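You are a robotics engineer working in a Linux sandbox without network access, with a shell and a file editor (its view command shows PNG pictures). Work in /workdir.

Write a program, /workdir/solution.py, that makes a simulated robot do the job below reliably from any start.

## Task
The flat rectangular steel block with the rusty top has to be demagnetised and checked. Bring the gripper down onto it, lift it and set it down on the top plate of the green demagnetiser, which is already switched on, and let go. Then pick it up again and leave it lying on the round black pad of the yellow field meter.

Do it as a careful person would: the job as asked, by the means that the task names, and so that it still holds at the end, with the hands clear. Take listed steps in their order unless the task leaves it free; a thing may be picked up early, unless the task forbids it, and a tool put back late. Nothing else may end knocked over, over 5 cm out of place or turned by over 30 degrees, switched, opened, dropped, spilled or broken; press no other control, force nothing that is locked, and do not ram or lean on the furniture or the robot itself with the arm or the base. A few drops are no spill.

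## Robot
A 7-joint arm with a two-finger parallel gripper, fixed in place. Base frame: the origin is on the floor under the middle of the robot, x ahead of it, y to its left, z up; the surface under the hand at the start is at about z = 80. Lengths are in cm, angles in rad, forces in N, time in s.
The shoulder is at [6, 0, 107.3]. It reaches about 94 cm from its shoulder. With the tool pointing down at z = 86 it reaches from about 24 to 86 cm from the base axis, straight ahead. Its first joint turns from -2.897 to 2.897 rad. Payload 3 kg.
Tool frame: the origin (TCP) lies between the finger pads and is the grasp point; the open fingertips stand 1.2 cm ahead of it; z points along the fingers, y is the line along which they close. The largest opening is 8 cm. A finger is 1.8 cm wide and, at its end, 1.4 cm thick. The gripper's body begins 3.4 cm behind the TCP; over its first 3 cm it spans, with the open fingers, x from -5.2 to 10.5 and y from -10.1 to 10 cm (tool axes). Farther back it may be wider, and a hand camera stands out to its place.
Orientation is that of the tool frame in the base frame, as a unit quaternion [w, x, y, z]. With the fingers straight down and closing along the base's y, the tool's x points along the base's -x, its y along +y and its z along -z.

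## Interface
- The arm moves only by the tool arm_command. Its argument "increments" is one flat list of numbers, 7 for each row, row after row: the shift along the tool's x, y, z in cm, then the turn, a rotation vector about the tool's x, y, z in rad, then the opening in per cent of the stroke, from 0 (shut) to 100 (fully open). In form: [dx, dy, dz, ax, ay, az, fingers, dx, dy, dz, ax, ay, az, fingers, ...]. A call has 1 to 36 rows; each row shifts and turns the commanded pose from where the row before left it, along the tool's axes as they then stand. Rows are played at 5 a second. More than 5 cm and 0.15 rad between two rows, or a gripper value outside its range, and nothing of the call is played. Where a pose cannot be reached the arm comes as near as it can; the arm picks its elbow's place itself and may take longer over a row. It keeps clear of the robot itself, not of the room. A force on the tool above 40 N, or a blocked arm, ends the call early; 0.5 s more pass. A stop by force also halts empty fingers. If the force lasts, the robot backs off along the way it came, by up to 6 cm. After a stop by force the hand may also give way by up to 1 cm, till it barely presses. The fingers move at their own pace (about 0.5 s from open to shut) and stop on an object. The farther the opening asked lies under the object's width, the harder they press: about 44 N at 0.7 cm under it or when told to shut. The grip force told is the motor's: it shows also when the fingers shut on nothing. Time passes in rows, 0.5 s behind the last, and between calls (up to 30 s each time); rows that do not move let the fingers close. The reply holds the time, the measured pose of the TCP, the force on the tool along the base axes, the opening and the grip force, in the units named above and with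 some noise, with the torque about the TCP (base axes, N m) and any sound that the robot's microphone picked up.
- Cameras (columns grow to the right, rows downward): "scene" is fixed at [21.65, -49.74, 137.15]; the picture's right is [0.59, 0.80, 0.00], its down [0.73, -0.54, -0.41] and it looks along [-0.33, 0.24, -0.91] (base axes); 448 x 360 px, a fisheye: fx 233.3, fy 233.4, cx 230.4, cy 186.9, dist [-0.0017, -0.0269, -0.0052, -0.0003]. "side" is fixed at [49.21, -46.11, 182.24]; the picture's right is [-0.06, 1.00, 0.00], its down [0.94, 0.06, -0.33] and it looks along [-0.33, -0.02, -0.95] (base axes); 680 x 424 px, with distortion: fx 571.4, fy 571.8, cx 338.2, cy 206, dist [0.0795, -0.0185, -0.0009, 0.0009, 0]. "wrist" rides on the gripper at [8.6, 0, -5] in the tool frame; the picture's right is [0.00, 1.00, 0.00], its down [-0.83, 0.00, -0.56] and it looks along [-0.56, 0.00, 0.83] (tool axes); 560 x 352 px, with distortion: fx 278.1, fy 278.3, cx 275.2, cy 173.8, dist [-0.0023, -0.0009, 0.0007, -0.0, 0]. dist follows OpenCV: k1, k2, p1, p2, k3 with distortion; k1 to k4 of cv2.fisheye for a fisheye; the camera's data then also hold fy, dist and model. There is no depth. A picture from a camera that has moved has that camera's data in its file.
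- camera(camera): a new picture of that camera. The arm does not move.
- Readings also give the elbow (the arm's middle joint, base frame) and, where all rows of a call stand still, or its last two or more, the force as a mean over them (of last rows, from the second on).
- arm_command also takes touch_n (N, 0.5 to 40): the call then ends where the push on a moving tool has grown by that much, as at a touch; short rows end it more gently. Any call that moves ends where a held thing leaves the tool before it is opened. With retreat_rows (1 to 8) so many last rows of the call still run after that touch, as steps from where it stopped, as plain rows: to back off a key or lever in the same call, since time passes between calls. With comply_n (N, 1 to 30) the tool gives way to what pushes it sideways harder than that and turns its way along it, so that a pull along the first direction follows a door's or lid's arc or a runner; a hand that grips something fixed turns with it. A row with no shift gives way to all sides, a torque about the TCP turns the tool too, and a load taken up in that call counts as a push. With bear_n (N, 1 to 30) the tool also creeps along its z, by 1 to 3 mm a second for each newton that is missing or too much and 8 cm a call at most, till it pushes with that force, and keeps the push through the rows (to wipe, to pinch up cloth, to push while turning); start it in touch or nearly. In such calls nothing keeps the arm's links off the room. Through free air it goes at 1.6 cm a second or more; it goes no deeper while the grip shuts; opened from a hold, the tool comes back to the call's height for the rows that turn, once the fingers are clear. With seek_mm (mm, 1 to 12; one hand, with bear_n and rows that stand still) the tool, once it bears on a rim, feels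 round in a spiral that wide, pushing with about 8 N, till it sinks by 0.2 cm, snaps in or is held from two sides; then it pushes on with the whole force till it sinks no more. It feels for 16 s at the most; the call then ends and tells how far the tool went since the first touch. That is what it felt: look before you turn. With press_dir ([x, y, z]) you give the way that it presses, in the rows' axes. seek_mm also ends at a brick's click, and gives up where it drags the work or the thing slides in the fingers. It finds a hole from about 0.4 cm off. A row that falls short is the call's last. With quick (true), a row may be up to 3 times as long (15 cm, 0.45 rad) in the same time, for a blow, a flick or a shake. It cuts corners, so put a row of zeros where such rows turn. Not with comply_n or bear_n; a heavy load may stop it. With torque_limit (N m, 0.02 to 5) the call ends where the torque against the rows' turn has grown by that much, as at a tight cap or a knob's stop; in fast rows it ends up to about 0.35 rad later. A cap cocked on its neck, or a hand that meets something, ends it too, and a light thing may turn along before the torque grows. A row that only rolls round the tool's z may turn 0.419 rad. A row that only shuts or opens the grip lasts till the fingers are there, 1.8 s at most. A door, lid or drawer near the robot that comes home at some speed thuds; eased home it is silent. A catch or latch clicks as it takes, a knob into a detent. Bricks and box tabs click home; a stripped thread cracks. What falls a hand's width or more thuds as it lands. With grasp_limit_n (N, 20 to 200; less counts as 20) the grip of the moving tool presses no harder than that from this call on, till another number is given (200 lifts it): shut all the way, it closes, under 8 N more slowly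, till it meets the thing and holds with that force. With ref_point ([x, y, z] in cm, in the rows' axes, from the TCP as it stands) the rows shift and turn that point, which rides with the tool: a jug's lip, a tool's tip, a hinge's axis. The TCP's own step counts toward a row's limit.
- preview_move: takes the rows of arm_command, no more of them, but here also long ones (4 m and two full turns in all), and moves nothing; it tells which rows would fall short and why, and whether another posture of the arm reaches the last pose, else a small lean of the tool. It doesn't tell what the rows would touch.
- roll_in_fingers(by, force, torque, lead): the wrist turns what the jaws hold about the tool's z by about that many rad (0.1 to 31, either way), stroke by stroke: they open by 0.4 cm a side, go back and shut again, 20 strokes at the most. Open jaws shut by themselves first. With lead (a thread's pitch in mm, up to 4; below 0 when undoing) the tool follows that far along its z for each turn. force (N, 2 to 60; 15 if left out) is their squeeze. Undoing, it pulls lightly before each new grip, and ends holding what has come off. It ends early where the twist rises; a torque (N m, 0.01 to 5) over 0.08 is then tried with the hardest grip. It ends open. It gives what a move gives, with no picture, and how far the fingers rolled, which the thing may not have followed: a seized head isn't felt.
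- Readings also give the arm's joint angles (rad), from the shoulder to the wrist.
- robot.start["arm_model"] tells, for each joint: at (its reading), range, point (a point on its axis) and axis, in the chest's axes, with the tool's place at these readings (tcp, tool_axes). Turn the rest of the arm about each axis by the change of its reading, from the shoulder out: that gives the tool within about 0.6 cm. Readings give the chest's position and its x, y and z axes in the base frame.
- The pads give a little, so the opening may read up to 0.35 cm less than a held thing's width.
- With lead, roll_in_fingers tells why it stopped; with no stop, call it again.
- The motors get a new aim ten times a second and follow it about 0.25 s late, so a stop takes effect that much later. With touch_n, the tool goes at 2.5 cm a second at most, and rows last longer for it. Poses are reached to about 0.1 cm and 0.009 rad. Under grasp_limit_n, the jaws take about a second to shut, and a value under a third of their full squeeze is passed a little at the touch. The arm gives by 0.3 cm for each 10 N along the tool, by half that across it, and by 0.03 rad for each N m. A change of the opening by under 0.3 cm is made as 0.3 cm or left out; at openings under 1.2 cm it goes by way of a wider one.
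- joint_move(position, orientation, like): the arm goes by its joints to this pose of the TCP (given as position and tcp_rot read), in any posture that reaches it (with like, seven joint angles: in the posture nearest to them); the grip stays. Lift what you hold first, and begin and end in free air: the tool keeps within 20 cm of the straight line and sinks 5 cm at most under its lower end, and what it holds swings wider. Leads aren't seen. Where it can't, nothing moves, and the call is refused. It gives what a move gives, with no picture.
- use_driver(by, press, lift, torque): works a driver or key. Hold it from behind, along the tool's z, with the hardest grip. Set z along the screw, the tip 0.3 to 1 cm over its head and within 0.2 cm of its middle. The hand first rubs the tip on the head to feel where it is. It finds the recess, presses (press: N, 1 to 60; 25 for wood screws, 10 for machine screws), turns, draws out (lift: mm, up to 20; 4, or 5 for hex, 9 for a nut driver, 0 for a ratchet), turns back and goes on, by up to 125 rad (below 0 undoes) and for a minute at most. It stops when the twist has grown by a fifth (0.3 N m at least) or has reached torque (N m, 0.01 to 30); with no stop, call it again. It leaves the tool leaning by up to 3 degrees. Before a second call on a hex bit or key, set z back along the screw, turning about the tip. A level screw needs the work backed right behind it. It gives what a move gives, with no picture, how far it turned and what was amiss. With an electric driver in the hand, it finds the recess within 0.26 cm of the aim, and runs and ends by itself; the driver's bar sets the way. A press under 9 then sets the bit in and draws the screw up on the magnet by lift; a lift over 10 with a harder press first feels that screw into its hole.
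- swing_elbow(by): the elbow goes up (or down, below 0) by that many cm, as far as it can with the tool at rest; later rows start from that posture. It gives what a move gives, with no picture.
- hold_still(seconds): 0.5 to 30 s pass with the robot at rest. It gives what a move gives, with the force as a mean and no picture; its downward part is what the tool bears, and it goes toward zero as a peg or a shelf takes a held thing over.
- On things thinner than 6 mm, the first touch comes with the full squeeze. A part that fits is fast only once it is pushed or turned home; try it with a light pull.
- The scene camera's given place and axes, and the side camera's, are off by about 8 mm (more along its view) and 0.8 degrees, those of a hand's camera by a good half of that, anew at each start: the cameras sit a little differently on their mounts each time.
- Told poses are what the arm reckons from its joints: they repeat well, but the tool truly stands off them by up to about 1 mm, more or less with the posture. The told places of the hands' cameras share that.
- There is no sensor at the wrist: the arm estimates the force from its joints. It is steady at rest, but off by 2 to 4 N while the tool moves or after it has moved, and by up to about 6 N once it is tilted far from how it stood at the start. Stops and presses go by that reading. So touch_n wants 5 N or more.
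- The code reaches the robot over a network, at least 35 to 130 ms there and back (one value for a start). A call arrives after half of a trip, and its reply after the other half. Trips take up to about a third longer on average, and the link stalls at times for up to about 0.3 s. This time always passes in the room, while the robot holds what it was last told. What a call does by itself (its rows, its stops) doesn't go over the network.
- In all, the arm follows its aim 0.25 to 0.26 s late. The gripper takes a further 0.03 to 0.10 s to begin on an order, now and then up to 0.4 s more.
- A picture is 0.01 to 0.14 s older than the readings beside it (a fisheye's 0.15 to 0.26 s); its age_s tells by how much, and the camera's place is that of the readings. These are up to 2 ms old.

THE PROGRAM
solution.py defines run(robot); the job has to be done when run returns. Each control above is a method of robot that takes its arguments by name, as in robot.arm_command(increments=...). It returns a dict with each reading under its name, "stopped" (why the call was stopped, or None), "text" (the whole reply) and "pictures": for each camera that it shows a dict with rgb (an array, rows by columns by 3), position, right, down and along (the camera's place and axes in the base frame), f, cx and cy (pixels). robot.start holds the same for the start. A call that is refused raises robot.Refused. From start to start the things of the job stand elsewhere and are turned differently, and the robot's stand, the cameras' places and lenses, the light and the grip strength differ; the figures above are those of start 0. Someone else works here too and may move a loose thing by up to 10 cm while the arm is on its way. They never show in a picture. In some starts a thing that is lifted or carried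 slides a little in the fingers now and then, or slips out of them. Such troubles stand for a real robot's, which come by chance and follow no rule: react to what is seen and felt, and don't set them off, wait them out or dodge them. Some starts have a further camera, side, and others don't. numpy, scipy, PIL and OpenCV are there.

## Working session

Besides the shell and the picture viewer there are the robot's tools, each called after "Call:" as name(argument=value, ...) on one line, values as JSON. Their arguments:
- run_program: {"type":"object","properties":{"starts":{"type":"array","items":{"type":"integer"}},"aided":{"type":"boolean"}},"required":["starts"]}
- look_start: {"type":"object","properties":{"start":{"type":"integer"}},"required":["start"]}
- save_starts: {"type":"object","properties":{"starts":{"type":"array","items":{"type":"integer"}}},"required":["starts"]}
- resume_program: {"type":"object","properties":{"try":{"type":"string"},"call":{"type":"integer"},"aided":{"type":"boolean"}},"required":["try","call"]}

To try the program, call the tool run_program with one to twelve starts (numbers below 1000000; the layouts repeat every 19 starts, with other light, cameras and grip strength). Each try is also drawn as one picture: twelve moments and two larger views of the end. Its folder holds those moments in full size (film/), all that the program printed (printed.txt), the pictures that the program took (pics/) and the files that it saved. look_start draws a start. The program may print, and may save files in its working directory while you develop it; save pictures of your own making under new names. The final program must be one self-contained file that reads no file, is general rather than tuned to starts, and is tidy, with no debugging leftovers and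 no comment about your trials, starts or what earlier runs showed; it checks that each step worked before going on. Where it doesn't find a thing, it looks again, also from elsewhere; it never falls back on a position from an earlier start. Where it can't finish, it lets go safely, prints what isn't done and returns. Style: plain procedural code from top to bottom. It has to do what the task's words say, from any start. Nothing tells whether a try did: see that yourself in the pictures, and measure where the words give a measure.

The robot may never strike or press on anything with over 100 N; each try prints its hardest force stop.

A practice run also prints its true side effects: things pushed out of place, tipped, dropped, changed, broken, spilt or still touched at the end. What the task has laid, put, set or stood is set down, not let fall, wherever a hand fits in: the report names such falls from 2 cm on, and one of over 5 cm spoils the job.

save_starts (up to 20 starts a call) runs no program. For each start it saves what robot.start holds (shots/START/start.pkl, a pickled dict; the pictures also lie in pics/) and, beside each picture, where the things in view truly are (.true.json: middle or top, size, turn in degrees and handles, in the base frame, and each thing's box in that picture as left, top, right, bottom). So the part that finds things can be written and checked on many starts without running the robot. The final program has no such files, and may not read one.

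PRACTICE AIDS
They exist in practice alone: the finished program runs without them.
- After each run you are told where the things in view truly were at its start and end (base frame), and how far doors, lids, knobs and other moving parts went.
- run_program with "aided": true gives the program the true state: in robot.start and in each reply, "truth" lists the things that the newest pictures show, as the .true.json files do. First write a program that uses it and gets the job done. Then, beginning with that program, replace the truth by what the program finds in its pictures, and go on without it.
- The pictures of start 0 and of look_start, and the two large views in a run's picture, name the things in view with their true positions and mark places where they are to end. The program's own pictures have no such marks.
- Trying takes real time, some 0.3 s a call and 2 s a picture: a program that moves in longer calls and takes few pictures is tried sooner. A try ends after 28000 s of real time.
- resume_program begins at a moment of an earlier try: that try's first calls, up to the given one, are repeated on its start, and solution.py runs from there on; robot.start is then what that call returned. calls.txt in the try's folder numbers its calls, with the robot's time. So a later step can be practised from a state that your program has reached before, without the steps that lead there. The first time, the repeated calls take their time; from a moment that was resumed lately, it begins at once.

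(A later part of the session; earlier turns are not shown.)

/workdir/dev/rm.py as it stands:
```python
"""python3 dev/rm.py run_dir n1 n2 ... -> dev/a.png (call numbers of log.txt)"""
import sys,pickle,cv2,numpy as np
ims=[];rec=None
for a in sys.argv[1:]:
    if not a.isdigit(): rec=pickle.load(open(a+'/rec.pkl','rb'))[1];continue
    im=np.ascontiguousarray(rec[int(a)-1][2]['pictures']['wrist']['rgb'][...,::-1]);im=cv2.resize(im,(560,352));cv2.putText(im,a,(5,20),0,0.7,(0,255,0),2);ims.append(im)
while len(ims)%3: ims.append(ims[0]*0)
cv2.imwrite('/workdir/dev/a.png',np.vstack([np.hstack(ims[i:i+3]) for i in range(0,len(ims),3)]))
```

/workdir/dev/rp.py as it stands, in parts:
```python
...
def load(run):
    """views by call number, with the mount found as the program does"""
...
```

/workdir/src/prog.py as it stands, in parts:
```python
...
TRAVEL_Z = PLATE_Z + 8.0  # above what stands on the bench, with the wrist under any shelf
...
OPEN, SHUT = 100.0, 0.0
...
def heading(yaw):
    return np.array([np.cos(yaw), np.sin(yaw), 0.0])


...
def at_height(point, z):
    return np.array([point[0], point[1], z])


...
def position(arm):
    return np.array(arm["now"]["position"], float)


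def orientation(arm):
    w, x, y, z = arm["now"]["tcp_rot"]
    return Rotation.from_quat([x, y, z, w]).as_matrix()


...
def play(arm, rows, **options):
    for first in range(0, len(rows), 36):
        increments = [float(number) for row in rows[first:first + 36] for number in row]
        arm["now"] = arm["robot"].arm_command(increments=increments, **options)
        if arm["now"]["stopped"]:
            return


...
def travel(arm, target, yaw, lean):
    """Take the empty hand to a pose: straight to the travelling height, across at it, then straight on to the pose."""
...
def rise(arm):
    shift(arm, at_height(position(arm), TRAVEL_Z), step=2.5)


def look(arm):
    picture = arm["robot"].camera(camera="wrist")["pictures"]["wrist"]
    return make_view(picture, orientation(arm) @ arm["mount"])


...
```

```bash
cd /workdir; cut -c1-170 runs/010_start143/log.txt | sed -n '103,135p'; python3 dev/rm.py runs/010_start136 40 42 44 runs/010_start143 56 58 60; sed -n 46,46p runs/010_start136/calls.txt | cut -c1-400; python3 - <<'E'
import pickle
st,rec=pickle.load(open('/workdir/runs/010_start136/rec.pkl','rb'))
print(rec[44][2]['text']);print(rec[36][2]['text'])
print([t for t in rec[43][2]['truth']] if not isinstance(rec[43][2]['truth'],dict) else rec[43][2]['truth'])
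E
```

```text
 52 t90 pick_up/carry/move [82.19, -1.92, 93.47] F[-3.0, 0.0, -18.0] gap 6.02/23  
      pick_up -> True
 53 t92 carry_to_pad/carry/move [70.75, -2.05, 93.62] F[-2.0, -0.0, -1.0] gap 0.00/17 stopped in row 7: the held thing left the tool; the commanded pose is  
 54 t94 carry/let_go/release/set_fingers [70.76, -2.13, 93.5] F[0.0, -1.0, -2.0] gap 8.00/0  
 55 t96 let_go/rise/shift/move [70.82, -2.12, 96.47] F[-2.0, -1.0, -3.0] gap 8.00/0  
      carry_to_pad -> False
 56 pic spot_block/look
      TRUE [76.8, -2.1, 90.2] yaw 0.00 tilt 0
      find_block -> {'centre': [76.83, -2.13, 90.25], 'yaw': 3.14, 'score': 0.72, 'shown': 0.95} up [0.0, 0.0, 1.0]
 57 t98 pick_up/hover_over/travel/move [76.77, -2.12, 97.28] F[-2.0, -2.0, -2.0] gap 8.00/0  
 58 pic pick_up/hover_over/spot_block/look
      TRUE [76.8, -2.1, 90.2] yaw 0.00 tilt 0
      find_block -> {'centre': [76.88, -2.13, 90.25], 'yaw': 0.02, 'score': 0.63, 'shown': 0.87} up [0.0, 0.0, 1.0]
 59 t102 pick_up/grip/move [76.87, -2.07, 90.55] F[-3.0, -0.0, -1.0] gap 8.00/0  
 60 t103 pick_up/grip/set_fingers [76.87, -2.1, 90.55] F[-3.0, 3.0, -0.0] gap 6.02/23  
 61 pic grip/block_in_hand/look
      TRUE [76.9, -2.1, 90.3] yaw 0.00 tilt 0
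      block_in_hand -> {'centre': [76.88, -2.18, 90.3], 'yaw': 0.01, 'score': 0.62, 'shown': 0.86} up [-0.0, 0.0, 1.0]
      grip -> True
 62 t105 pick_up/carry/move [76.93, -2.11, 93.47] F[0.0, -0.0, -20.0] gap 6.02/23  
      pick_up -> True
 63 t107 carry_to_pad/carry/move [62.07, -2.01, 93.51] F[-2.0, -2.0, -16.0] gap 6.02/23  
 64 t111 carry_to_pad/carry/move [44.96, 14.06, 93.42] F[-1.0, -2.0, -17.0] gap 6.02/23  
 65 pic carry_to_pad/look
      TRUE [45.0, 14.0, 93.0] yaw 1.57 tilt 1
      find_pad -> {'centre': [44.98, 12.15, 84.2], 'cover': 0.56}
 66 pic carry_to_pad/above/block_in_hand/look
      TRUE [45.0, 14.0, 93.0] yaw 1.57 tilt 1
      block_in_hand -> {'centre': [44.97, 14.13, 93.04], 'yaw': 1.56, 'score': 0.58, 'shown': 0.86} up [0.02, 0.0, 1.0]
 67 t113 carry_to_pad/carry/move [45.04, 12.1, 88.94] F[-1.0, -1.0, -18.0] gap 6.02/22  
      carry_to_pad -> True
 68 t116 lower/shift/move [44.93, 12.05, 86.4] F[-1.0, -0.0, -18.0] gap 6.02/23 stopped in row 15: the force on the tool changed by as much as was ask 
      lower -> True
46 80.1 s arm_command
time_s: 78.2
position: [56.49, 50.1, 82.56]
tcp_rot: [0.069, 0.161, 0.985, -0.008]
force: [-1.3, -1.4, 1.6]
wrist_torque: [0.14, 0.01, 0.0]
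finger_gap: 7.98
finger_force: 0.0
joint angles: [1.436, 1.002, -0.799, 1.539, 0.716, 0.859, 0.77]
elbow: [15.8, 28.71, 119.49]
joints allow a turn about the tool's z of: [1.396, -5.236]
chest position: [0.01, 0.01, 107.29]
chest axes: [[1.0, 0.0, 0.0], [0.0, 1.0, 0.0], [0.0, 0.0, 1.0]]
stopped in row 13: the force on the tool changed by as much as was asked; the commanded pose now lies on the row's line, as far along as the tool got
time_s: 64.4
position: [58.31, 46.13, 93.61]
tcp_rot: [0.071, 0.128, 0.989, -0.008]
force: [0.8, -1.3, -1.7]
wrist_torque: [0.19, 0.25, -0.03]
finger_gap: 0.0
finger_force: 24.9
joint angles: [1.485, 0.803, -0.925, 1.628, 0.611, 0.963, 0.663]
elbow: [14.8, 25.5, 125.68]
joints allow a turn about the tool's z of: [1.571, -4.712]
chest position: [0.01, 0.01, 107.29]
chest axes: [[1.0, -0.0001, 0.0], [0.0001, 1.0, 0.0], [0.0, 0.0, 1.0]]
heard: thud
stopped in row 7: the held thing left the tool; the commanded pose is now the measured one
[{'name': 'flat steel block', 'centre': [56.5, 50.0, 81.7], 'size': [10.0, 6.0, 3.5], 'yaw': -19.0, 'tilt': 0, 'foot_top_z': [80.0, 83.5]}, {'name': 'demagnetiser plate', 'top': [87.5, -2.0, 88.5], 'size': [18.0, 13.6], 'yaw': -90.0}, {'name': 'field meter pad', 'top': [50.0, 8.0, 84.2], 'size': [9.0, 9.0], 'yaw': -90.0}, {'name': 'flanged stub', 'centre': [61.5, 57.0, 82.2], 'size': [7.4, 7.4, 4.5], 'yaw': -90.0, 'tilt': 0, 'foot_top_z': [80.0, 84.5]}, {'name': 'tare key', 'centre': [70.3, 38.8, 85.0], 'handles': [[70.3, 38.8, 85.2]], 'moves': 'slides', 'axis': [0.0, 0.0, -1.0], 'now': -0.0, 'shut_open': [0.0, 0.2]}, {'name': 'steel bush', 'centre': [61.5, 25.5, 82.0], 'size': [4.0, 4.0, 4.0], 'yaw': -100.0, 'tilt': 0, 'foot_top_z': [80.0, 84.0]}, {'name': 'parts scale', 'centre': [83.3, 46.0, 83.4], 'size': [26.0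, 29.5, 6.8], 'yaw': -90.0, 'tilt': 0, 'foot_top_z': [80.0, 86.8]}, {'name': 'grease tin', 'centre': [74.0, 27.5, 81.7], 'size': [8.0, 8.0, 3.5], 'yaw': -90.0, 'tilt': 0, 'foot_top_z': [80.0, 83.5]}, {'name': 'steel bush', 'centre': [65.0, 17.5, 82.5], 'size': [4.0, 4.0, 5.0], 'yaw': -92.0, 'tilt': 0, 'foot_top_z': [80.0, 85.0]}, {'name': 'steel bush', 'centre': [61.5, 9.5, 83.0], 'size': [4.0, 4.0, 6.0], 'yaw': -84.0, 'tilt': 0, 'foot_top_z': [80.0, 86.0]}, {'name': 'field meter', 'centre': [49.0, 8.0, 82.1], 'size': [11.0, 13.1, 4.2], 'yaw': -90.0, 'tilt': 0, 'foot_top_z': [80.0, 84.2]}, {'name': 'machined spindle', 'centre': [85.2, 82.6, 91.6], 'size': [8.0, 37.2, 8.0], 'yaw': -90.0, 'tilt': 0, 'foot_top_z': [87.6, 95.6]}]Traceback (most recent call last):
  File "/workdir/dev/rm.py", line 6, in <module>
    im=np.ascontiguousarray(rec[int(a)-1][2]['pictures']['wrist']['rgb'][...,::-1]);im=cv2.resize(im,(560,352));cv2.putText(im,a,(5,20),0,0.7,(0,255,0),2);ims.append(im)
                            ~~~~~~~~~~~~~~~~~~~~~~~~~~~~^^^^^^^^^
KeyError: 'wrist'
```

View /workdir/dev/a.png

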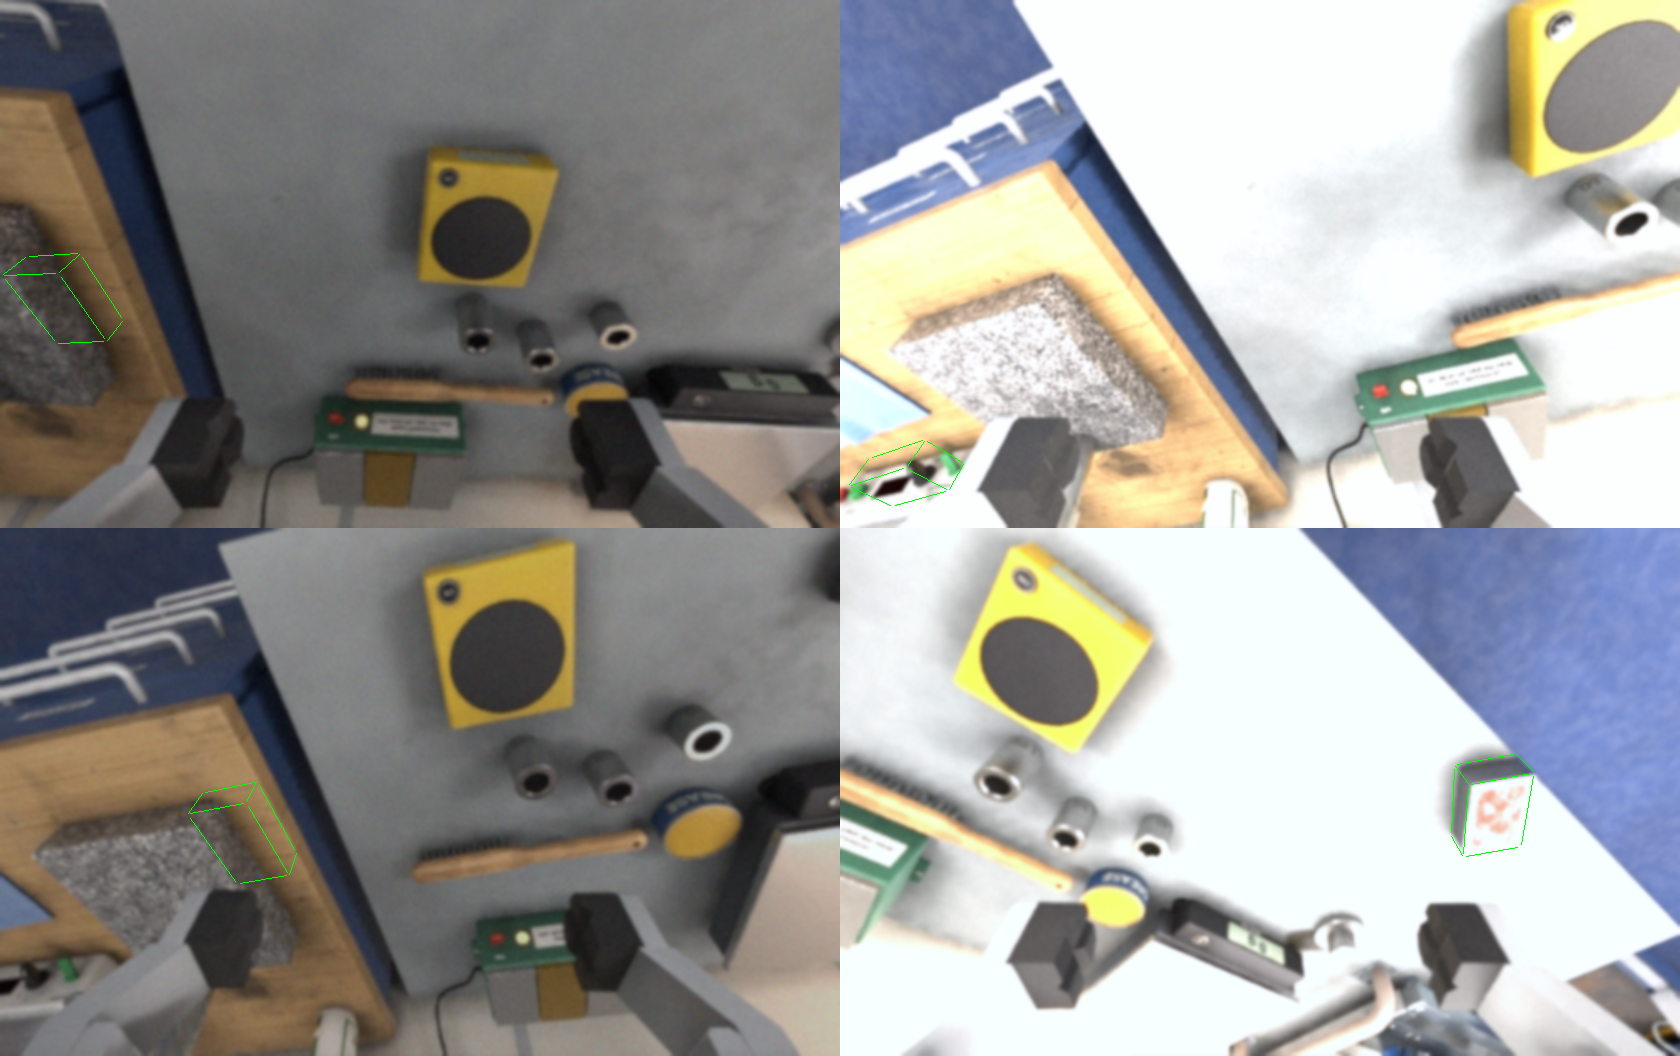

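```bash
cd /workdir; cat > dev/fix_drop.py <<'E'


# practice fixture: open the fingers on the way off the plate, then record views
_carry_to_pad = carry_to_pad
_STATE = {"dropped": False}
def carry_to_pad(arm, plate, pad):
    if _STATE["dropped"]:
        return _carry_to_pad(arm, plate, pad)
    _STATE["dropped"] = True
    seed = int(abs(arm["robot"].start["position"][0] * 100))
    dist = 6.0 + 9.0 * np.random.default_rng(seed).random()
    d = -heading(plate["yaw"]) @ orientation(arm)
    steps = [0.4, 1.2, 2.0]
    rest = dist - 1.0 - sum(steps)
    n = int(np.ceil(rest / 2.4)); steps += [rest / n] * n
    rows = [[*(s * d), 0, 0, 0, SHUT] for s in steps] + [[*(2.4 * d), 0, 0, 0, OPEN]] * 2
    arm["fingers"] = OPEN
    play(arm, rows)
    print("drop at", round(dist, 1), position(arm))
    rise(arm)
    if COLLECT:
        for back, turn in ((20, 0), (12, 0), (16, 0.8), (16, -0.8), (26, 0)):
            travel(arm, at_height(plate["centre"] - back * heading(plate["yaw"]), TRAVEL_Z), plate["yaw"] + turn, 0.0)
            look(arm)
        raise RuntimeError("collected")
    return False
E
(cat src/prog.py; echo "COLLECT = True"; cat dev/fix_drop.py dev/wrapper.py) > solution.py; python3 -c "import solution"; rm -rf __pycache__
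```

```text
(no output)
```

Call:
run_program(starts=[132,134,135,138,139,141,125,128,129,130,133,122], aided=true)

```text
start 132: the program ran to its end; ended at 99 s after 55 calls; force stops 0; side effects: wire brush was pushed out of place; flat block was dropped, not set down; picture: runs/011_start132/film.png
truly, at the start (base frame, cm): flat steel block middle [32.8, 51.8, 81.7], turned 18.0 degrees; demagnetiser plate top [82.5, -2.0, 88.5], turned -90.0 degrees; field meter pad top [45.0, 13.3, 84.2], turned -90.0 degrees; gauge zero button middle [48.1, -40.2, 109.3], slid to -0.0 (shut 0.0, open 0.4); gauge probe middle [51.5, -42.0, 105.5], slid to 0.0 (shut 0.0, open 10.5); gauge on button middle [48.1, -43.8, 109.3], slid to -0.0 (shut 0.0, open 0.4); field meter on key middle [38.9, 9.5, 84.1], slid to -0.0 (shut 0.0, open 0.2); height gauge middle [54.0, -42.0, 104.7], turned -90.0 degrees; gauge lever middle [46.0, -47.4, 115.7], turned to 0.0 degrees (shut 0.0, open 70.0); field meter middle [44.0, 13.3, 82.1], turned -90.0 degrees; steel bush middle [56.5, 14.8, 83.0], turned -84.0 degrees; demagnetiser switch middle [73.9, -9.4, 84.4], turned to 22.0 degrees (shut -22.0, open 22.0)
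truly, at the end (base frame, cm): flat steel block middle [63.6, 0.1, 81.7], turned 172.0 degrees; demagnetiser plate top [82.5, -2.0, 88.5], turned -90.0 degrees; field meter pad top [45.0, 13.3, 84.2], turned -90.0 degrees; wire brush middle [65.3, 11.8, 82.0], turned -177.0 degrees; steel bush middle [56.3, 15.0, 83.0], turned -88.0 degrees; demagnetiser switch middle [73.9, -9.4, 84.4], turned to 22.0 degrees (shut -22.0, open 22.0); field meter on key middle [38.9, 9.5, 84.1], slid to -0.0 (shut 0.0, open 0.2); field meter middle [44.0, 13.3, 82.1], turned -90.0 degrees; steel bush middle [60.0, 22.8, 82.5], turned -92.0 degrees; steel bush middle [56.5, 30.8, 82.0], turned -100.0 degrees; height gauge middle [54.0, -42.0, 104.7], turned -90.0 degrees; grease tin middle [69.0, 32.8, 81.7], turned -90.0 degrees; gauge zero button middle [48.1, -40.2, 109.3], slid to -0.0 (shut 0.0, open 0.4); gauge probe middle [51.5, -42.0, 105.5], slid to 0.0 (shut 0.0, open 10.5); demagnetiser cord middle [92.3, -18.1, 83.9]; demagnetiser plug middle [95.8, -20.0, 96.0], turned -90.0 degrees
truly, parts that move: gauge zero button slides from 0 (shut) to 4 (open) mm: -0 at the start, -0 to -0 on the way, -0 at the end; gauge probe slides from 0 (shut) to 105 (open) mm: 0 at the start, 0 to 0 on the way, 0 at the end; gauge on button slides from 0 (shut) to 4 (open) mm: -0 at the start, -0 to -0 on the way, -0 at the end; field meter on key slides from 0 (shut) to 2 (open) mm: -0 at the start, -0 to -0 on the way, -0 at the end; gauge lever turns from 0 (shut) to 70 (open) degrees: 0 at the start, 0 to 0 on the way, 0 at the end; demagnetiser switch turns from -22 (shut) to 22 (open) degrees: 22 at the start, 22 to 22 on the way, 22 at the end; tare key slides from 0 (shut) to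 2 (open) mm: -0 at the start, -0 to -0 on the way, -0 at the end; spray bottle trigger turns from 0 (shut) to 20 (open) degrees: -0 at the start, -0 to -0 on the way, -0 at the end
Done: set the block on the demagnetiser and let go
drop at 8.3 [70.24 -2.12 93.61]
Stopped: collected. Not done: leave the block on the field meter's pad.

start 134: the program ran to its end; ended at 88 s after 50 calls; force stops 0; side effects: flat block was dropped, not set down; flat steel block was let fall 8 cm into its place; picture: runs/011_start134/film.png
truly, at the start (base frame, cm): flat steel block middle [34.1, 32.8, 81.7], turned -115.0 degrees; demagnetiser plate top [82.5, -2.0, 88.5], turned -90.0 degrees; field meter pad top [34.7, -5.0, 84.2], turned -90.0 degrees; field meter on key middle [28.6, -8.8, 84.1], slid to -0.0 (shut 0.0, open 0.2); gauge zero button middle [48.1, -40.2, 109.3], slid to -0.0 (shut 0.0, open 0.4); field meter middle [33.7, -5.0, 82.1], turned -90.0 degrees; gauge on button middle [48.1, -43.8, 109.3], slid to -0.0 (shut 0.0, open 0.4); gauge probe middle [51.5, -42.0, 105.5], slid to 0.0 (shut 0.0, open 10.5); steel bush middle [46.2, -3.5, 83.0], turned -84.0 degrees; gauge lever middle [46.0, -47.4, 115.7], turned to 0.0 degrees (shut 0.0, open 70.0); height gauge middle [54.0, -42.0, 104.7], turned -90.0 degrees; wire brush middle [58.7, -5.0, 82.0], turned -88.0 degrees; steel bush middle [49.7, 4.5, 82.5], turned -92.0 degrees; steel bush middle [46.2, 12.5, 82.0], turned -100.0 degrees
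truly, at the end (base frame, cm): flat steel block middle [67.5, -2.0, 85.0], turned 0.0 degrees; demagnetiser plate top [82.5, -2.0, 88.5], turned -90.0 degrees; field meter pad top [34.7, -5.0, 84.2], turned -90.0 degrees; wire brush middle [58.7, -5.0, 82.0], turned -88.0 degrees; steel bush middle [49.7, 4.5, 82.5], turned -92.0 degrees; steel bush middle [46.2, -3.5, 83.0], turned -84.0 degrees; grease tin middle [58.7, 14.5, 81.7], turned -90.0 degrees; demagnetiser switch middle [73.9, -9.4, 84.4], turned to 22.0 degrees (shut -22.0, open 22.0); steel bush middle [46.2, 12.5, 82.0], turned -100.0 degrees; field meter middle [33.7, -5.0, 82.1], turned -90.0 degrees; tare key middle [55.0, 25.8, 85.0], slid to -0.0 (shut 0.0, open 0.2); field meter on key middle [28.6, -8.8, 84.1], slid to -0.0 (shut 0.0, open 0.2); parts scale middle [68.0, 33.0, 83.4], turned -90.0 degrees; height gauge middle [54.0, -42.0, 104.7], turned -90.0 degrees; gauge zero button middle [48.1, -40.2, 109.3], slid to -0.0 (shut 0.0, open 0.4); gauge probe middle [51.5, -42.0, 105.5], slid to 0.0 (shut 0.0, open 10.5)
truly, parts that move: field meter on key slides from 0 (shut) to 2 (open) mm: -0 at the start, -0 to -0 on the way, -0 at the end; gauge zero button slides from 0 (shut) to 4 (open) mm: -0 at the start, -0 to -0 on the way, -0 at the end; gauge on button slides from 0 (shut) to 4 (open) mm: -0 at the start, -0 to -0 on the way, -0 at the end; gauge probe slides from 0 (shut) to 105 (open) mm: 0 at the start, 0 to 0 on the way, 0 at the end; gauge lever turns from 0 (shut) to 70 (open) degrees: 0 at the start, 0 to 0 on the way, 0 at the end; tare key slides from 0 (shut) to 2 (open) mm: -0 at the start, -0 to -0 on the way, -0 at the end; demagnetiser switch turns from -22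 (shut) to 22 (open) degrees: 22 at the start, 22 to 22 on the way, 22 at the end
Done: set the block on the demagnetiser and let go
drop at 12.6 [65.91 -1.97 93.51]
Stopped: collected. Not done: leave the block on the field meter's pad.

start 135: the program ran to its end; ended at 74 s after 46 calls; force stops 0; side effects: bush was pushed out of place; flat block was dropped, not set down; flat steel block was let fall 8 cm into its place; picture: runs/011_start135/film.png
truly, at the start (base frame, cm): flat steel block middle [53.6, 18.4, 81.7], turned -29.0 degrees; demagnetiser plate top [77.5, -7.0, 88.5], turned -90.0 degrees; field meter pad top [44.0, -10.0, 84.2], turned -90.0 degrees; field meter on key middle [37.9, -13.8, 84.1], slid to -0.0 (shut 0.0, open 0.2); field meter middle [43.0, -10.0, 82.1], turned -90.0 degrees; gauge zero button middle [43.1, -45.2, 109.3], slid to -0.0 (shut 0.0, open 0.4); steel bush middle [55.5, -8.5, 83.0], turned -84.0 degrees; gauge probe middle [46.5, -47.0, 105.5], slid to 0.0 (shut 0.0, open 10.5); steel bush middle [59.0, -0.5, 82.5], turned -92.0 degrees; steel bush middle [55.5, 7.5, 82.0], turned -100.0 degrees; bench light switch middle [70.9, -31.0, 129.0], turned to -22.0 degrees (shut -22.0, open 22.0); gauge lever middle [41.0, -52.4, 115.7], turned to 0.0 degrees (shut 0.0, open 70.0); height gauge middle [49.0, -47.0, 104.7], turned -90.0 degrees
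truly, at the end (base frame, cm): 
truly, parts that move: field meter on key slides from 0 (shut) to 2 (open) mm: -0 at the start, -0 to -0 on the way, -0 at the end; gauge zero button slides from 0 (shut) to 4 (open) mm: -0 at the start, -0 to -0 on the way, -0 at the end; gauge probe slides from 0 (shut) to 105 (open) mm: 0 at the start, 0 to 0 on the way, 0 at the end; bench light switch turns from -22 (shut) to 22 (open) degrees: -22 at the start, -22 to -22 on the way, -22 at the end; gauge lever turns from 0 (shut) to 70 (open) degrees: 0 at the start, 0 to 0 on the way, 0 at the end; demagnetiser switch turns from -22 (shut) to 22 (open) degrees: 22 at the start, 22 to 22 on the way, 22 at the end; tare key slides from 0 (shut) to 2 (open) mm: -0 at the start, -0 to -0 on the way, -0 at the end; spray bottle trigger turns from 0 (shut) to 20 (open) degrees: -0 at the start, -0 to -0 on the way, -0 at the end
Done: set the block on the demagnetiser and let go
drop at 9.1 [64.48 -6.71 93.53]
Stopped: collected. Not done: leave the block on the field meter's pad.

start 138: the program ran to its end; ended at 91 s after 50 calls; force stops 0; side effects: wire brush was pushed out of place; flat block was dropped, not set down; flat steel block was let fall 7 cm into its place; picture: runs/011_start138/film.png
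truly, at the start (base frame, cm): flat steel block middle [28.6, 32.6, 81.7], turned -109.0 degrees; demagnetiser plate top [77.5, -2.0, 88.5], turned -90.0 degrees; field meter pad top [40.0, -12.8, 84.2], turned -90.0 degrees; flanged stub middle [51.5, 36.2, 82.2], turned -90.0 degrees; tare key middle [60.3, 18.0, 85.0], slid to -0.0 (shut 0.0, open 0.2)
truly, at the end (base frame, cm): flat steel block middle [64.9, -3.2, 85.0], turned -167.0 degrees; demagnetiser plate top [77.5, -2.0, 88.5], turned -90.0 degrees; field meter pad top [40.0, -12.8, 84.2], turned -90.0 degrees; steel bush middle [54.6, -3.5, 82.5], turned -98.0 degrees; steel bush middle [51.5, 4.7, 82.0], turned -100.0 degrees; steel bush middle [51.5, -11.3, 83.0], turned -84.0 degrees; grease tin middle [64.0, 6.7, 81.7], turned -90.0 degrees; field meter middle [39.0, -12.8, 82.1], turned -90.0 degrees; wire brush middle [58.0, -14.9, 82.0], turned -96.0 degrees; demagnetiser switch middle [68.9, -9.4, 84.4], turned to 22.0 degrees (shut -22.0, open 22.0); tare key middle [60.3, 18.0, 85.0], slid to -0.0 (shut 0.0, open 0.2); field meter on key middle [33.9, -16.6, 84.1], slid to -0.0 (shut 0.0, open 0.2); parts scale middle [73.3, 25.2, 83.4], turned -90.0 degrees; height gauge middle [49.0, -42.0, 104.7], turned -90.0 degrees; gauge zero button middle [43.1, -40.2, 109.3], slid to -0.0 (shut 0.0, open 0.4); gauge probe middle [46.5, -42.0, 105.5], slid to 0.0 (shut 0.0, open 10.5)
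truly, parts that move: tare key slides from 0 (shut) to 2 (open) mm: -0 at the start, -0 to -0 on the way, -0 at the end; field meter on key slides from 0 (shut) to 2 (open) mm: -0 at the start, -0 to -0 on the way, -0 at the end; demagnetiser switch turns from -22 (shut) to 22 (open) degrees: 22 at the start, 22 to 22 on the way, 22 at the end; gauge zero button slides from 0 (shut) to 4 (open) mm: -0 at the start, -0 to -0 on the way, -0 at the end; gauge probe slides from 0 (shut) to 105 (open) mm: 0 at the start, 0 to 0 on the way, 0 at the end; gauge on button slides from 0 (shut) to 4 (open) mm: -0 at the start, -0 to -0 on the way, -0 at the end; gauge lever turns from 0 (shut) to 70 (open) degrees: 0 at the start, 0 to 0 on the way, 0 at the end; spray bottle trigger turns from 0 (shut) to 20 (open) degrees: -0 at the start, -0 to -0 on the way, -0 at the end
Done: set the block on the demagnetiser and let go
drop at 7.5 [66.03 -2.2  93.61]
Stopped: collected. Not done: leave the block on the field meter's pad.

start 139: the program ran to its end; ended at 82 s after 48 calls; force stops 0; side effects: wire brush was pushed out of place; flat block was dropped, not set down; flat steel block was let fall 8 cm into its place; picture: runs/011_start139/film.png
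truly, at the start (base frame, cm): flat steel block middle [38.9, 15.0, 81.7], turned 125.0 degrees; demagnetiser plate top [82.5, -2.0, 88.5], turned -90.0 degrees; field meter pad top [36.6, -5.0, 84.2], turned -90.0 degrees; gauge zero button middle [48.1, -40.2, 109.3], slid to -0.0 (shut 0.0, open 0.4); gauge on button middle [48.1, -43.8, 109.3], slid to -0.0 (shut 0.0, open 0.4); field meter on key middle [30.5, -8.8, 84.1], slid to -0.0 (shut 0.0, open 0.2); gauge probe middle [51.5, -42.0, 105.5], slid to 0.0 (shut 0.0, open 10.5); gauge lever middle [46.0, -47.4, 115.7], turned to 0.0 degrees (shut 0.0, open 70.0); field meter middle [35.6, -5.0, 82.1], turned -90.0 degrees; height gauge middle [54.0, -42.0, 104.7], turned -90.0 degrees; steel bush middle [48.1, -3.5, 83.0], turned -84.0 degrees; wire brush middle [60.6, -5.0, 82.0], turned -88.0 degrees; steel bush middle [51.6, 4.5, 82.5], turned -92.0 degrees; steel bush middle [48.1, 12.5, 82.0], turned -100.0 degrees
truly, at the end (base frame, cm): 
truly, parts that move: gauge zero button slides from 0 (shut) to 4 (open) mm: -0 at the start, -0 to -0 on the way, -0 at the end; gauge on button slides from 0 (shut) to 4 (open) mm: -0 at the start, -0 to -0 on the way, -0 at the end; field meter on key slides from 0 (shut) to 2 (open) mm: -0 at the start, -0 to -0 on the way, -0 at the end; gauge probe slides from 0 (shut) to 105 (open) mm: 0 at the start, 0 to 0 on the way, 0 at the end; gauge lever turns from 0 (shut) to 70 (open) degrees: 0 at the start, 0 to 0 on the way, 0 at the end; tare key slides from 0 (shut) to 2 (open) mm: -0 at the start, -0 to -0 on the way, -0 at the end; demagnetiser switch turns from -22 (shut) to 22 (open) degrees: 22 at the start, 22 to 22 on the way, 22 at the end
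Done: set the block on the demagnetiser and let go
drop at 10.7 [67.58 -1.89 93.43]
Stopped: collected. Not done: leave the block on the field meter's pad.

start 141: the program ran to its end; ended at 83 s after 48 calls; force stops 0; side effects: wire brush was pushed out of place; flat block was dropped, not set down; flat steel block was let fall 8 cm into its place; picture: runs/011_start141/film.png
truly, at the start (base frame, cm): flat steel block middle [51.1, 33.0, 81.7], turned 2.0 degrees; demagnetiser plate top [87.5, -7.0, 88.5], turned -90.0 degrees; field meter pad top [50.0, -6.9, 84.2], turned -90.0 degrees; field meter on key middle [43.9, -10.7, 84.1], slid to -0.0 (shut 0.0, open 0.2); field meter middle [49.0, -6.9, 82.1], turned -90.0 degrees; steel bush middle [61.5, -5.4, 83.0], turned -84.0 degrees; steel bush middle [65.0, 2.6, 82.5], turned -92.0 degrees; steel bush middle [61.5, 10.6, 82.0], turned -100.0 degrees; wire brush middle [74.0, -6.9, 82.0], turned -88.0 degrees; demagnetiser switch middle [78.9, -14.4, 84.4], turned to 22.0 degrees (shut -22.0, open 22.0); height gauge middle [59.0, -47.0, 104.7], turned -90.0 degrees
truly, at the end (base frame, cm): flat steel block middle [76.6, -8.1, 85.0], turned -112.0 degrees; demagnetiser plate top [87.5, -7.0, 88.5], turned -90.0 degrees; field meter pad top [50.0, -6.9, 84.2], turned -90.0 degrees; steel bush middle [61.5, -5.4, 83.0], turned -84.0 degrees; wire brush middle [63.7, -9.4, 82.0], turned -150.0 degrees; steel bush middle [64.4, 2.6, 82.5], turned -91.0 degrees; field meter middle [49.0, -6.9, 82.1], turned -90.0 degrees; demagnetiser switch middle [78.9, -14.4, 84.4], turned to 22.0 degrees (shut -22.0, open 22.0); steel bush middle [61.5, 10.6, 82.0], turned -100.0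 degrees; grease tin middle [74.0, 12.6, 81.7], turned -90.0 degrees; tare key middle [70.3, 23.9, 85.0], slid to -0.0 (shut 0.0, open 0.2); height gauge middle [59.0, -47.0, 104.7], turned -90.0 degrees; demagnetiser cord middle [97.3, -23.1, 83.9]; demagnetiser plug middle [100.8, -25.0, 96.0], turned -90.0 degrees
truly, parts that move: field meter on key slides from 0 (shut) to 2 (open) mm: -0 at the start, -0 to -0 on the way, -0 at the end; demagnetiser switch turns from -22 (shut) to 22 (open) degrees: 22 at the start, 22 to 22 on the way, 22 at the end; gauge probe slides from 0 (shut) to 105 (open) mm: 0 at the start, 0 to 0 on the way, 0 at the end; tare key slides from 0 (shut) to 2 (open) mm: -0 at the start, -0 to -0 on the way, -0 at the end
Done: set the block on the demagnetiser and let go
drop at 8.0 [75.15 -6.92 93.47]
Stopped: collected. Not done: leave the block on the field meter's pad.

start 125: the program ran to its end; ended at 83 s after 46 calls; force stops 0; side effects: flat block was dropped, not set down; flat steel block was let fall 11 cm into its place; picture: runs/011_start125/film.png
truly, at the start (base frame, cm): flat steel block middle [43.1, 27.2, 81.7], turned 90.0 degrees; demagnetiser plate top [87.5, -2.0, 88.5], turned -90.0 degrees; field meter pad top [50.0, 11.1, 84.2], turned -90.0 degrees; field meter middle [49.0, 11.1, 82.1], turned -90.0 degrees; steel bush middle [61.5, 12.6, 83.0], turned -84.0 degrees; steel bush middle [65.0, 20.6, 82.5], turned -92.0 degrees; wire brush middle [74.0, 11.1, 82.0], turned -88.0 degrees; steel bush middle [61.5, 28.6, 82.0], turned -100.0 degrees; demagnetiser switch middle [78.9, -9.4, 84.4], turned to 22.0 degrees (shut -22.0, open 22.0); grease tin middle [74.0, 30.6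, 81.7], turned -90.0 degrees
truly, at the end (base frame, cm): flat steel block middle [72.5, 0.2, 81.7], turned 31.0 degrees; demagnetiser plate top [87.5, -2.0, 88.5], turned -90.0 degrees; field meter pad top [50.0, 11.1, 84.2], turned -90.0 degrees; steel bush middle [61.5, 12.6, 83.0], turned -84.0 degrees; demagnetiser switch middle [78.9, -9.4, 84.4], turned to 22.0 degrees (shut -22.0, open 22.0); field meter middle [49.0, 11.1, 82.1], turned -90.0 degrees; wire brush middle [75.9, 15.1, 82.0], turned -77.0 degrees; steel bush middle [65.0, 20.6, 82.5], turned -92.0 degrees; steel bush middle [61.5, 28.6, 82.0], turned -100.0 degrees; grease tin middle [74.1, 32.0, 81.7], turned -91.0 degrees; height gauge middle [59.0, -42.0, 104.7], turned -90.0 degrees; gauge zero button middle [53.1, -40.2, 109.3], slid to -0.0 (shut 0.0, open 0.4); gauge probe middle [56.5, -42.0, 105.5], slid to 0.0 (shut 0.0, open 10.5); demagnetiser cord middle [97.3, -18.1, 83.9]; demagnetiser plug middle [100.8, -20.0, 96.0], turned -90.0 degrees; gauge on button middle [53.1, -43.8, 109.3], slid to -0.0 (shut 0.0, open 0.4)
truly, parts that move: demagnetiser switch turns from -22 (shut) to 22 (open) degrees: 22 at the start, 22 to 22 on the way, 22 at the end; field meter on key slides from 0 (shut) to 2 (open) mm: -0 at the start, -0 to -0 on the way, -0 at the end; tare key slides from 0 (shut) to 2 (open) mm: -0 at the start, -0 to -0 on the way, -0 at the end; spray bottle trigger turns from 0 (shut) to 20 (open) degrees: -0 at the start, -0 to -0 on the way, -0 at the end; bench light switch turns from -22 (shut) to 22 (open) degrees: -22 at the start, -22 to -22 on the way, -22 at the end; gauge probe slides from 0 (shut) to 105 (open) mm: 0 at the start, 0 to 0 on the way,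 0 at the end; gauge zero button slides from 0 (shut) to 4 (open) mm: -0 at the start, -0 to -0 on the way, -0 at the end; gauge on button slides from 0 (shut) to 4 (open) mm: -0 at the start, -0 to -0 on the way, -0 at the end
Done: set the block on the demagnetiser and let go
drop at 10.5 [72.95 -1.95 93.49]
Stopped: collected. Not done: leave the block on the field meter's pad.

start 128: the program ran to its end; ended at 81 s after 46 calls; force stops 0; side effects: wire brush tipped; bush was pushed out of place; wire brush was pushed out of place; flat block was dropped, not set down; flat steel block was let fall 10 cm into its place; picture: runs/011_start128/film.png
truly, at the start (base frame, cm): flat steel block middle [39.3, 40.5, 81.7], turned -49.0 degrees; demagnetiser plate top [82.5, -2.0, 88.5], turned -90.0 degrees; field meter pad top [45.0, -9.5, 84.2], turned -90.0 degrees; steel bush middle [56.5, 8.0, 82.0], turned -100.0 degrees; steel bush middle [60.0, 0.0, 82.5], turned -92.0 degrees; field meter middle [44.0, -9.5, 82.1], turned -90.0 degrees; steel bush middle [56.5, -8.0, 83.0], turned -84.0 degrees; field meter on key middle [38.9, -13.3, 84.1], slid to -0.0 (shut 0.0, open 0.2); tare key middle [65.3, 21.3, 85.0], slid to -0.0 (shut 0.0, open 0.2); grease tin middle [69.0, 10.0, 81.7], turned -90.0 degrees
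truly, at the end (base frame, cm): flat steel block middle [64.5, -3.5, 81.7], turned 5.0 degrees; demagnetiser plate top [82.5, -2.0, 88.5], turned -90.0 degrees; field meter pad top [45.0, -9.5, 84.2], turned -90.0 degrees; steel bush middle [51.6, -0.7, 82.5], turned -93.0 degrees; steel bush middle [55.7, -8.0, 83.0], turned -83.0 degrees; steel bush middle [56.5, 8.0, 82.0], turned -100.0 degrees; field meter middle [44.0, -9.5, 82.1], turned -90.0 degrees; wire brush middle [57.6, -12.4, 81.4], turned -88.0 degrees; demagnetiser switch middle [73.9, -9.4, 84.4], turned to 22.0 degrees (shut -22.0, open 22.0); grease tin middle [69.0, 10.0, 81.7], turned -90.0 degrees; field meter on key middle [38.9, -13.3, 84.1], slid to -0.0 (shut 0.0, open 0.2); tare key middle [65.3, 21.3, 85.0], slid to -0.0 (shut 0.0, open 0.2); parts scale middle [78.3, 28.5, 83.4], turned -90.0 degrees; height gauge middle [54.0, -42.0, 104.7], turned -90.0 degrees; gauge zero button middle [48.1, -40.2, 109.3], slid to -0.0 (shut 0.0, open 0.4); gauge probe middle [51.5, -42.0, 105.5], slid to 0.0 (shut 0.0, open 10.5)
truly, parts that move: field meter on key slides from 0 (shut) to 2 (open) mm: -0 at the start, -0 to -0 on the way, -0 at the end; tare key slides from 0 (shut) to 2 (open) mm: -0 at the start, -0 to -0 on the way, -0 at the end; demagnetiser switch turns from -22 (shut) to 22 (open) degrees: 22 at the start, 22 to 22 on the way, 22 at the end; gauge zero button slides from 0 (shut) to 4 (open) mm: -0 at the start, -0 to -0 on the way, -0 at the end; gauge probe slides from 0 (shut) to 105 (open) mm: 0 at the start, 0 to 0 on the way, 0 at the end; gauge on button slides from 0 (shut) to 4 (open) mm: -0 at the start, -0 to -0 on the way, -0 at the end; spray bottle trigger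 turns from 0 (shut) to 20 (open) degrees: -0 at the start, -0 to -0 on the way, -0 at the end; bench light switch turns from -22 (shut) to 22 (open) degrees: -22 at the start, -22 to -22 on the way, -22 at the end
Done: set the block on the demagnetiser and let go
drop at 9.5 [68.99 -1.94 93.51]
Stopped: collected. Not done: leave the block on the field meter's pad.

start 129: the program ran to its end; ended at 89 s after 50 calls; force stops 0; side effects: flat block was dropped, not set down; flat steel block was let fall 10 cm into its place; picture: runs/011_start129/film.png
truly, at the start (base frame, cm): flat steel block middle [29.3, 53.7, 81.7], turned -128.0 degrees; demagnetiser plate top [82.5, -2.0, 88.5], turned -90.0 degrees; field meter pad top [45.0, 10.4, 84.2], turned -90.0 degrees; steel bush middle [56.5, 27.9, 82.0], turned -100.0 degrees; tare key middle [65.3, 41.2, 85.0], slid to -0.0 (shut 0.0, open 0.2); steel bush middle [60.0, 19.9, 82.5], turned -92.0 degrees; field meter middle [44.0, 10.4, 82.1], turned -90.0 degrees; steel bush middle [56.5, 11.9, 83.0], turned -84.0 degrees; field meter on key middle [38.9, 6.6, 84.1], slid to -0.0 (shut 0.0, open 0.2); grease tin middle [69.0, 29.9, 81.7], turned -90.0 degrees; flanged stub middle [56.5, 59.4, 82.2], turned -90.0 degrees
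truly, at the end (base frame, cm): flat steel block middle [69.1, -5.9, 83.0], turned -175.0 degrees; demagnetiser plate top [82.5, -2.0, 88.5], turned -90.0 degrees; field meter pad top [45.0, 10.4, 84.2], turned -90.0 degrees; steel bush middle [56.5, 11.9, 83.0], turned -84.0 degrees; wire brush middle [69.0, 12.3, 82.0], turned -87.0 degrees; field meter middle [44.0, 10.4, 82.1], turned -90.0 degrees; demagnetiser switch middle [73.9, -9.4, 84.4], turned to 22.0 degrees (shut -22.0, open 22.0); field meter on key middle [38.9, 6.6, 84.1], slid to -0.0 (shut 0.0, open 0.2); steel bush middle [60.0, 19.9, 82.5], turned -92.0 degrees; steel bush middle [56.5, 27.9, 82.0], turned -100.0 degrees; grease tin middle [69.0, 29.9, 81.7], turned -90.0 degrees; height gauge middle [54.0, -42.0, 104.7], turned -90.0 degrees; gauge zero button middle [48.1, -40.2, 109.3], slid to -0.0 (shut 0.0, open 0.4); gauge probe middle [51.5, -42.0, 105.5], slid to 0.0 (shut 0.0, open 10.5); demagnetiser cord middle [92.3, -18.1, 83.9]; demagnetiser plug middle [95.8, -20.0, 96.0], turned -90.0 degrees
truly, parts that move: tare key slides from 0 (shut) to 2 (open) mm: -0 at the start, -0 to -0 on the way, -0 at the end; field meter on key slides from 0 (shut) to 2 (open) mm: -0 at the start, -0 to -0 on the way, -0 at the end; demagnetiser switch turns from -22 (shut) to 22 (open) degrees: 22 at the start, 22 to 22 on the way, 22 at the end; spray bottle trigger turns from 0 (shut) to 20 (open) degrees: -0 at the start, -0 to -0 on the way, -0 at the end; gauge probe slides from 0 (shut) to 105 (open) mm: 0 at the start, 0 to 0 on the way, 0 at the end; gauge zero button slides from 0 (shut) to 4 (open) mm: -0 at the start, -0 to -0 on the way, -0 at the end
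Done: set the block on the demagnetiser and let go
drop at 12.3 [66.08 -1.94 93.5 ]
Stopped: collected. Not done: leave the block on the field meter's pad.

start 130: the program ran to its end; ended at 84 s after 46 calls; force stops 0; side effects: flat block was dropped, not set down; flat steel block was let fall 10 cm into its place; picture: runs/011_start130/film.png
truly, at the start (base frame, cm): flat steel block middle [33.6, 52.5, 81.7], turned 92.0 degrees; demagnetiser plate top [77.5, -7.0, 88.5], turned -90.0 degrees; field meter pad top [40.0, 8.4, 84.2], turned -90.0 degrees; field meter middle [39.0, 8.4, 82.1], turned -90.0 degrees; field meter on key middle [33.9, 4.6, 84.1], slid to -0.0 (shut 0.0, open 0.2); steel bush middle [51.5, 9.9, 83.0], turned -84.0 degrees; steel bush middle [55.0, 17.9, 82.5], turned -92.0 degrees; steel bush middle [51.5, 25.9, 82.0], turned -100.0 degrees; wire brush middle [64.0, 8.4, 82.0], turned -88.0 degrees; grease tin middle [64.0, 27.9, 81.7], turned -90.0 degrees; tare key middle [60.3, 39.2, 85.0], slid to -0.0 (shut 0.0, open 0.2); demagnetiser switch middle [68.9, -14.4, 84.4], turned to 22.0 degrees (shut -22.0, open 22.0)
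truly, at the end (base frame, cm): flat steel block middle [59.4, -12.4, 81.7], turned -111.0 degrees; demagnetiser plate top [77.5, -7.0, 88.5], turned -90.0 degrees; field meter pad top [40.0, 8.4, 84.2], turned -90.0 degrees; steel bush middle [51.5, 9.9, 83.0], turned -84.0 degrees; demagnetiser switch middle [68.9, -14.4, 84.4], turned to 22.0 degrees (shut -22.0, open 22.0); wire brush middle [63.1, 10.8, 82.0], turned -92.0 degrees; field meter on key middle [33.9, 4.6, 84.1], slid to -0.0 (shut 0.0, open 0.2); field meter middle [39.0, 8.4, 82.1], turned -90.0 degrees; steel bush middle [55.0, 17.9, 82.5], turned -92.0 degrees; steel bush middle [51.5, 25.9, 82.0], turned -100.0 degrees; height gauge middle [49.0, -47.0, 104.7], turned -90.0 degrees; grease tin middle [64.0, 29.0, 81.7], turned -90.0 degrees; demagnetiser cord middle [87.3, -23.1, 83.9]; demagnetiser plug middle [90.8, -25.0, 96.0], turned -90.0 degrees
truly, parts that move: field meter on key slides from 0 (shut) to 2 (open) mm: -0 at the start, -0 to -0 on the way, -0 at the end; tare key slides from 0 (shut) to 2 (open) mm: -0 at the start, -0 to -0 on the way, -0 at the end; demagnetiser switch turns from -22 (shut) to 22 (open) degrees: 22 at the start, 22 to 22 on the way, 22 at the end
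Done: set the block on the demagnetiser and let go
drop at 10.2 [63.11 -6.95 93.51]
Stopped: collected. Not done: leave the block on the field meter's pad.

start 133: the program ran to its end; ended at 88 s after 48 calls; force stops 0; side effects: flat block was dropped, not set down; flat steel block was let fall 7 cm into its place; picture: runs/011_start133/film.png
truly, at the start (base frame, cm): flat steel block middle [38.6, -44.5, 81.7], turned 80.0 degrees; demagnetiser plate top [-2.0, -82.5, 88.5], turned -180.0 degrees; field meter pad top [6.8, -45.0, 84.2], turned 180.0 degrees
truly, at the end (base frame, cm): flat steel block middle [-1.9, -68.8, 85.3], turned 89.0 degrees; demagnetiser plate top [-2.0, -82.5, 88.5], turned -180.0 degrees; field meter pad top [6.8, -45.0, 84.2], turned 180.0 degrees; steel bush middle [8.3, -56.5, 83.0], turned -174.0 degrees; wire brush middle [6.8, -68.8, 82.0], turned -179.0 degrees; field meter middle [6.8, -44.0, 82.1], turned 180.0 degrees; field meter on key middle [3.0, -38.9, 84.1], slid to -0.0 (shut 0.0, open 0.2); demagnetiser switch middle [-9.4, -73.9, 84.4], turned to 22.0 degrees (shut -22.0, open 22.0); steel bush middle [16.3, -60.0, 82.5], turned 178.0 degrees; steel bush middle [24.3, -56.5, 82.0], turned 170.0 degrees; grease tin middle [26.3, -69.0, 81.7], turned -180.0 degrees; height gauge middle [-42.0, -54.0, 104.7], turned 180.0 degrees; gauge probe middle [-42.0, -51.5, 105.5], slid to 0.0 (shut 0.0, open 10.5); demagnetiser cord middle [-18.1, -92.3, 83.9]; tare key middle [37.6, -65.3, 85.0], slid to -0.0 (shut 0.0, open 0.2); demagnetiser plug middle [-20.0, -95.8, 96.0], turned -180.0 degrees
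truly, parts that move: field meter on key slides from 0 (shut) to 2 (open) mm: -0 at the start, -0 to -0 on the way, -0 at the end; tare key slides from 0 (shut) to 2 (open) mm: -0 at the start, -0 to -0 on the way, -0 at the end; demagnetiser switch turns from -22 (shut) to 22 (open) degrees: 22 at the start, 22 to 22 on the way, 22 at the end; spray bottle trigger turns from 0 (shut) to 20 (open) degrees: -0 at the start, -0 to -0 on the way, -0 at the end; bench light switch turns from -22 (shut) to 22 (open) degrees: -22 at the start, -22 to -22 on the way, -22 at the end; gauge probe slides from 0 (shut) to 105 (open) mm: 0 at the start, 0 to 0 on the way, 0 at the end
Done: set the block on the demagnetiser and let go
drop at 12.9 [ -1.9  -65.62  93.49]
Stopped: collected. Not done: leave the block on the field meter's pad.

start 122: the program ran to its end; ended at 85 s after 46 calls; force stops 0; side effects: flat block was dropped, not set down; flat steel block was let fall 11 cm into its place; picture: runs/011_start122/film.png
truly, at the start (base frame, cm): flat steel block middle [51.1, 33.0, 81.7], turned 2.0 degrees; demagnetiser plate top [87.5, -7.0, 88.5], turned -90.0 degrees; field meter pad top [50.0, -6.9, 84.2], turned -90.0 degrees; steel bush middle [61.5, 10.6, 82.0], turned -100.0 degrees; field meter on key middle [43.9, -10.7, 84.1], slid to -0.0 (shut 0.0, open 0.2); field meter middle [49.0, -6.9, 82.1], turned -90.0 degrees
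truly, at the end (base frame, cm): flat steel block middle [70.8, -9.7, 81.7], turned -10.0 degrees; demagnetiser plate top [87.5, -7.0, 88.5], turned -90.0 degrees; field meter pad top [50.0, -6.9, 84.2], turned -90.0 degrees; steel bush middle [61.5, -5.4, 83.0], turned -84.0 degrees; steel bush middle [65.0, 2.6, 82.5], turned -92.0 degrees; field meter middle [49.0, -6.9, 82.1], turned -90.0 degrees; field meter on key middle [43.9, -10.7, 84.1], slid to -0.0 (shut 0.0, open 0.2); wire brush middle [78.3, -8.6, 82.0], turned -93.0 degrees; demagnetiser switch middle [78.9, -14.4, 84.4], turned to 22.0 degrees (shut -22.0, open 22.0); steel bush middle [61.5, 10.6, 82.0], turned -100.0 degrees; grease tin middle [74.0, 12.6, 81.7], turned -90.0 degrees; tare key middle [70.3, 23.9, 85.0], slid to -0.0 (shut 0.0, open 0.2); height gauge middle [59.0, -47.0, 104.7], turned -90.0 degrees; demagnetiser cord middle [97.3, -23.1, 83.9]; demagnetiser plug middle [100.8, -25.0, 96.0], turned -90.0 degrees
truly, parts that move: field meter on key slides from 0 (shut) to 2 (open) mm: -0 at the start, -0 to -0 on the way, -0 at the end; tare key slides from 0 (shut) to 2 (open) mm: -0 at the start, -0 to -0 on the way, -0 at the end; demagnetiser switch turns from -22 (shut) to 22 (open) degrees: 22 at the start, 22 to 22 on the way, 22 at the end; spray bottle trigger turns from 0 (shut) to 20 (open) degrees: -0 at the start, -0 to -0 on the way, -0 at the end
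Done: set the block on the demagnetiser and let go
drop at 12.8 [70.59 -6.8  93.45]
Stopped: collected. Not done: leave the block on the field meter's pad.
```

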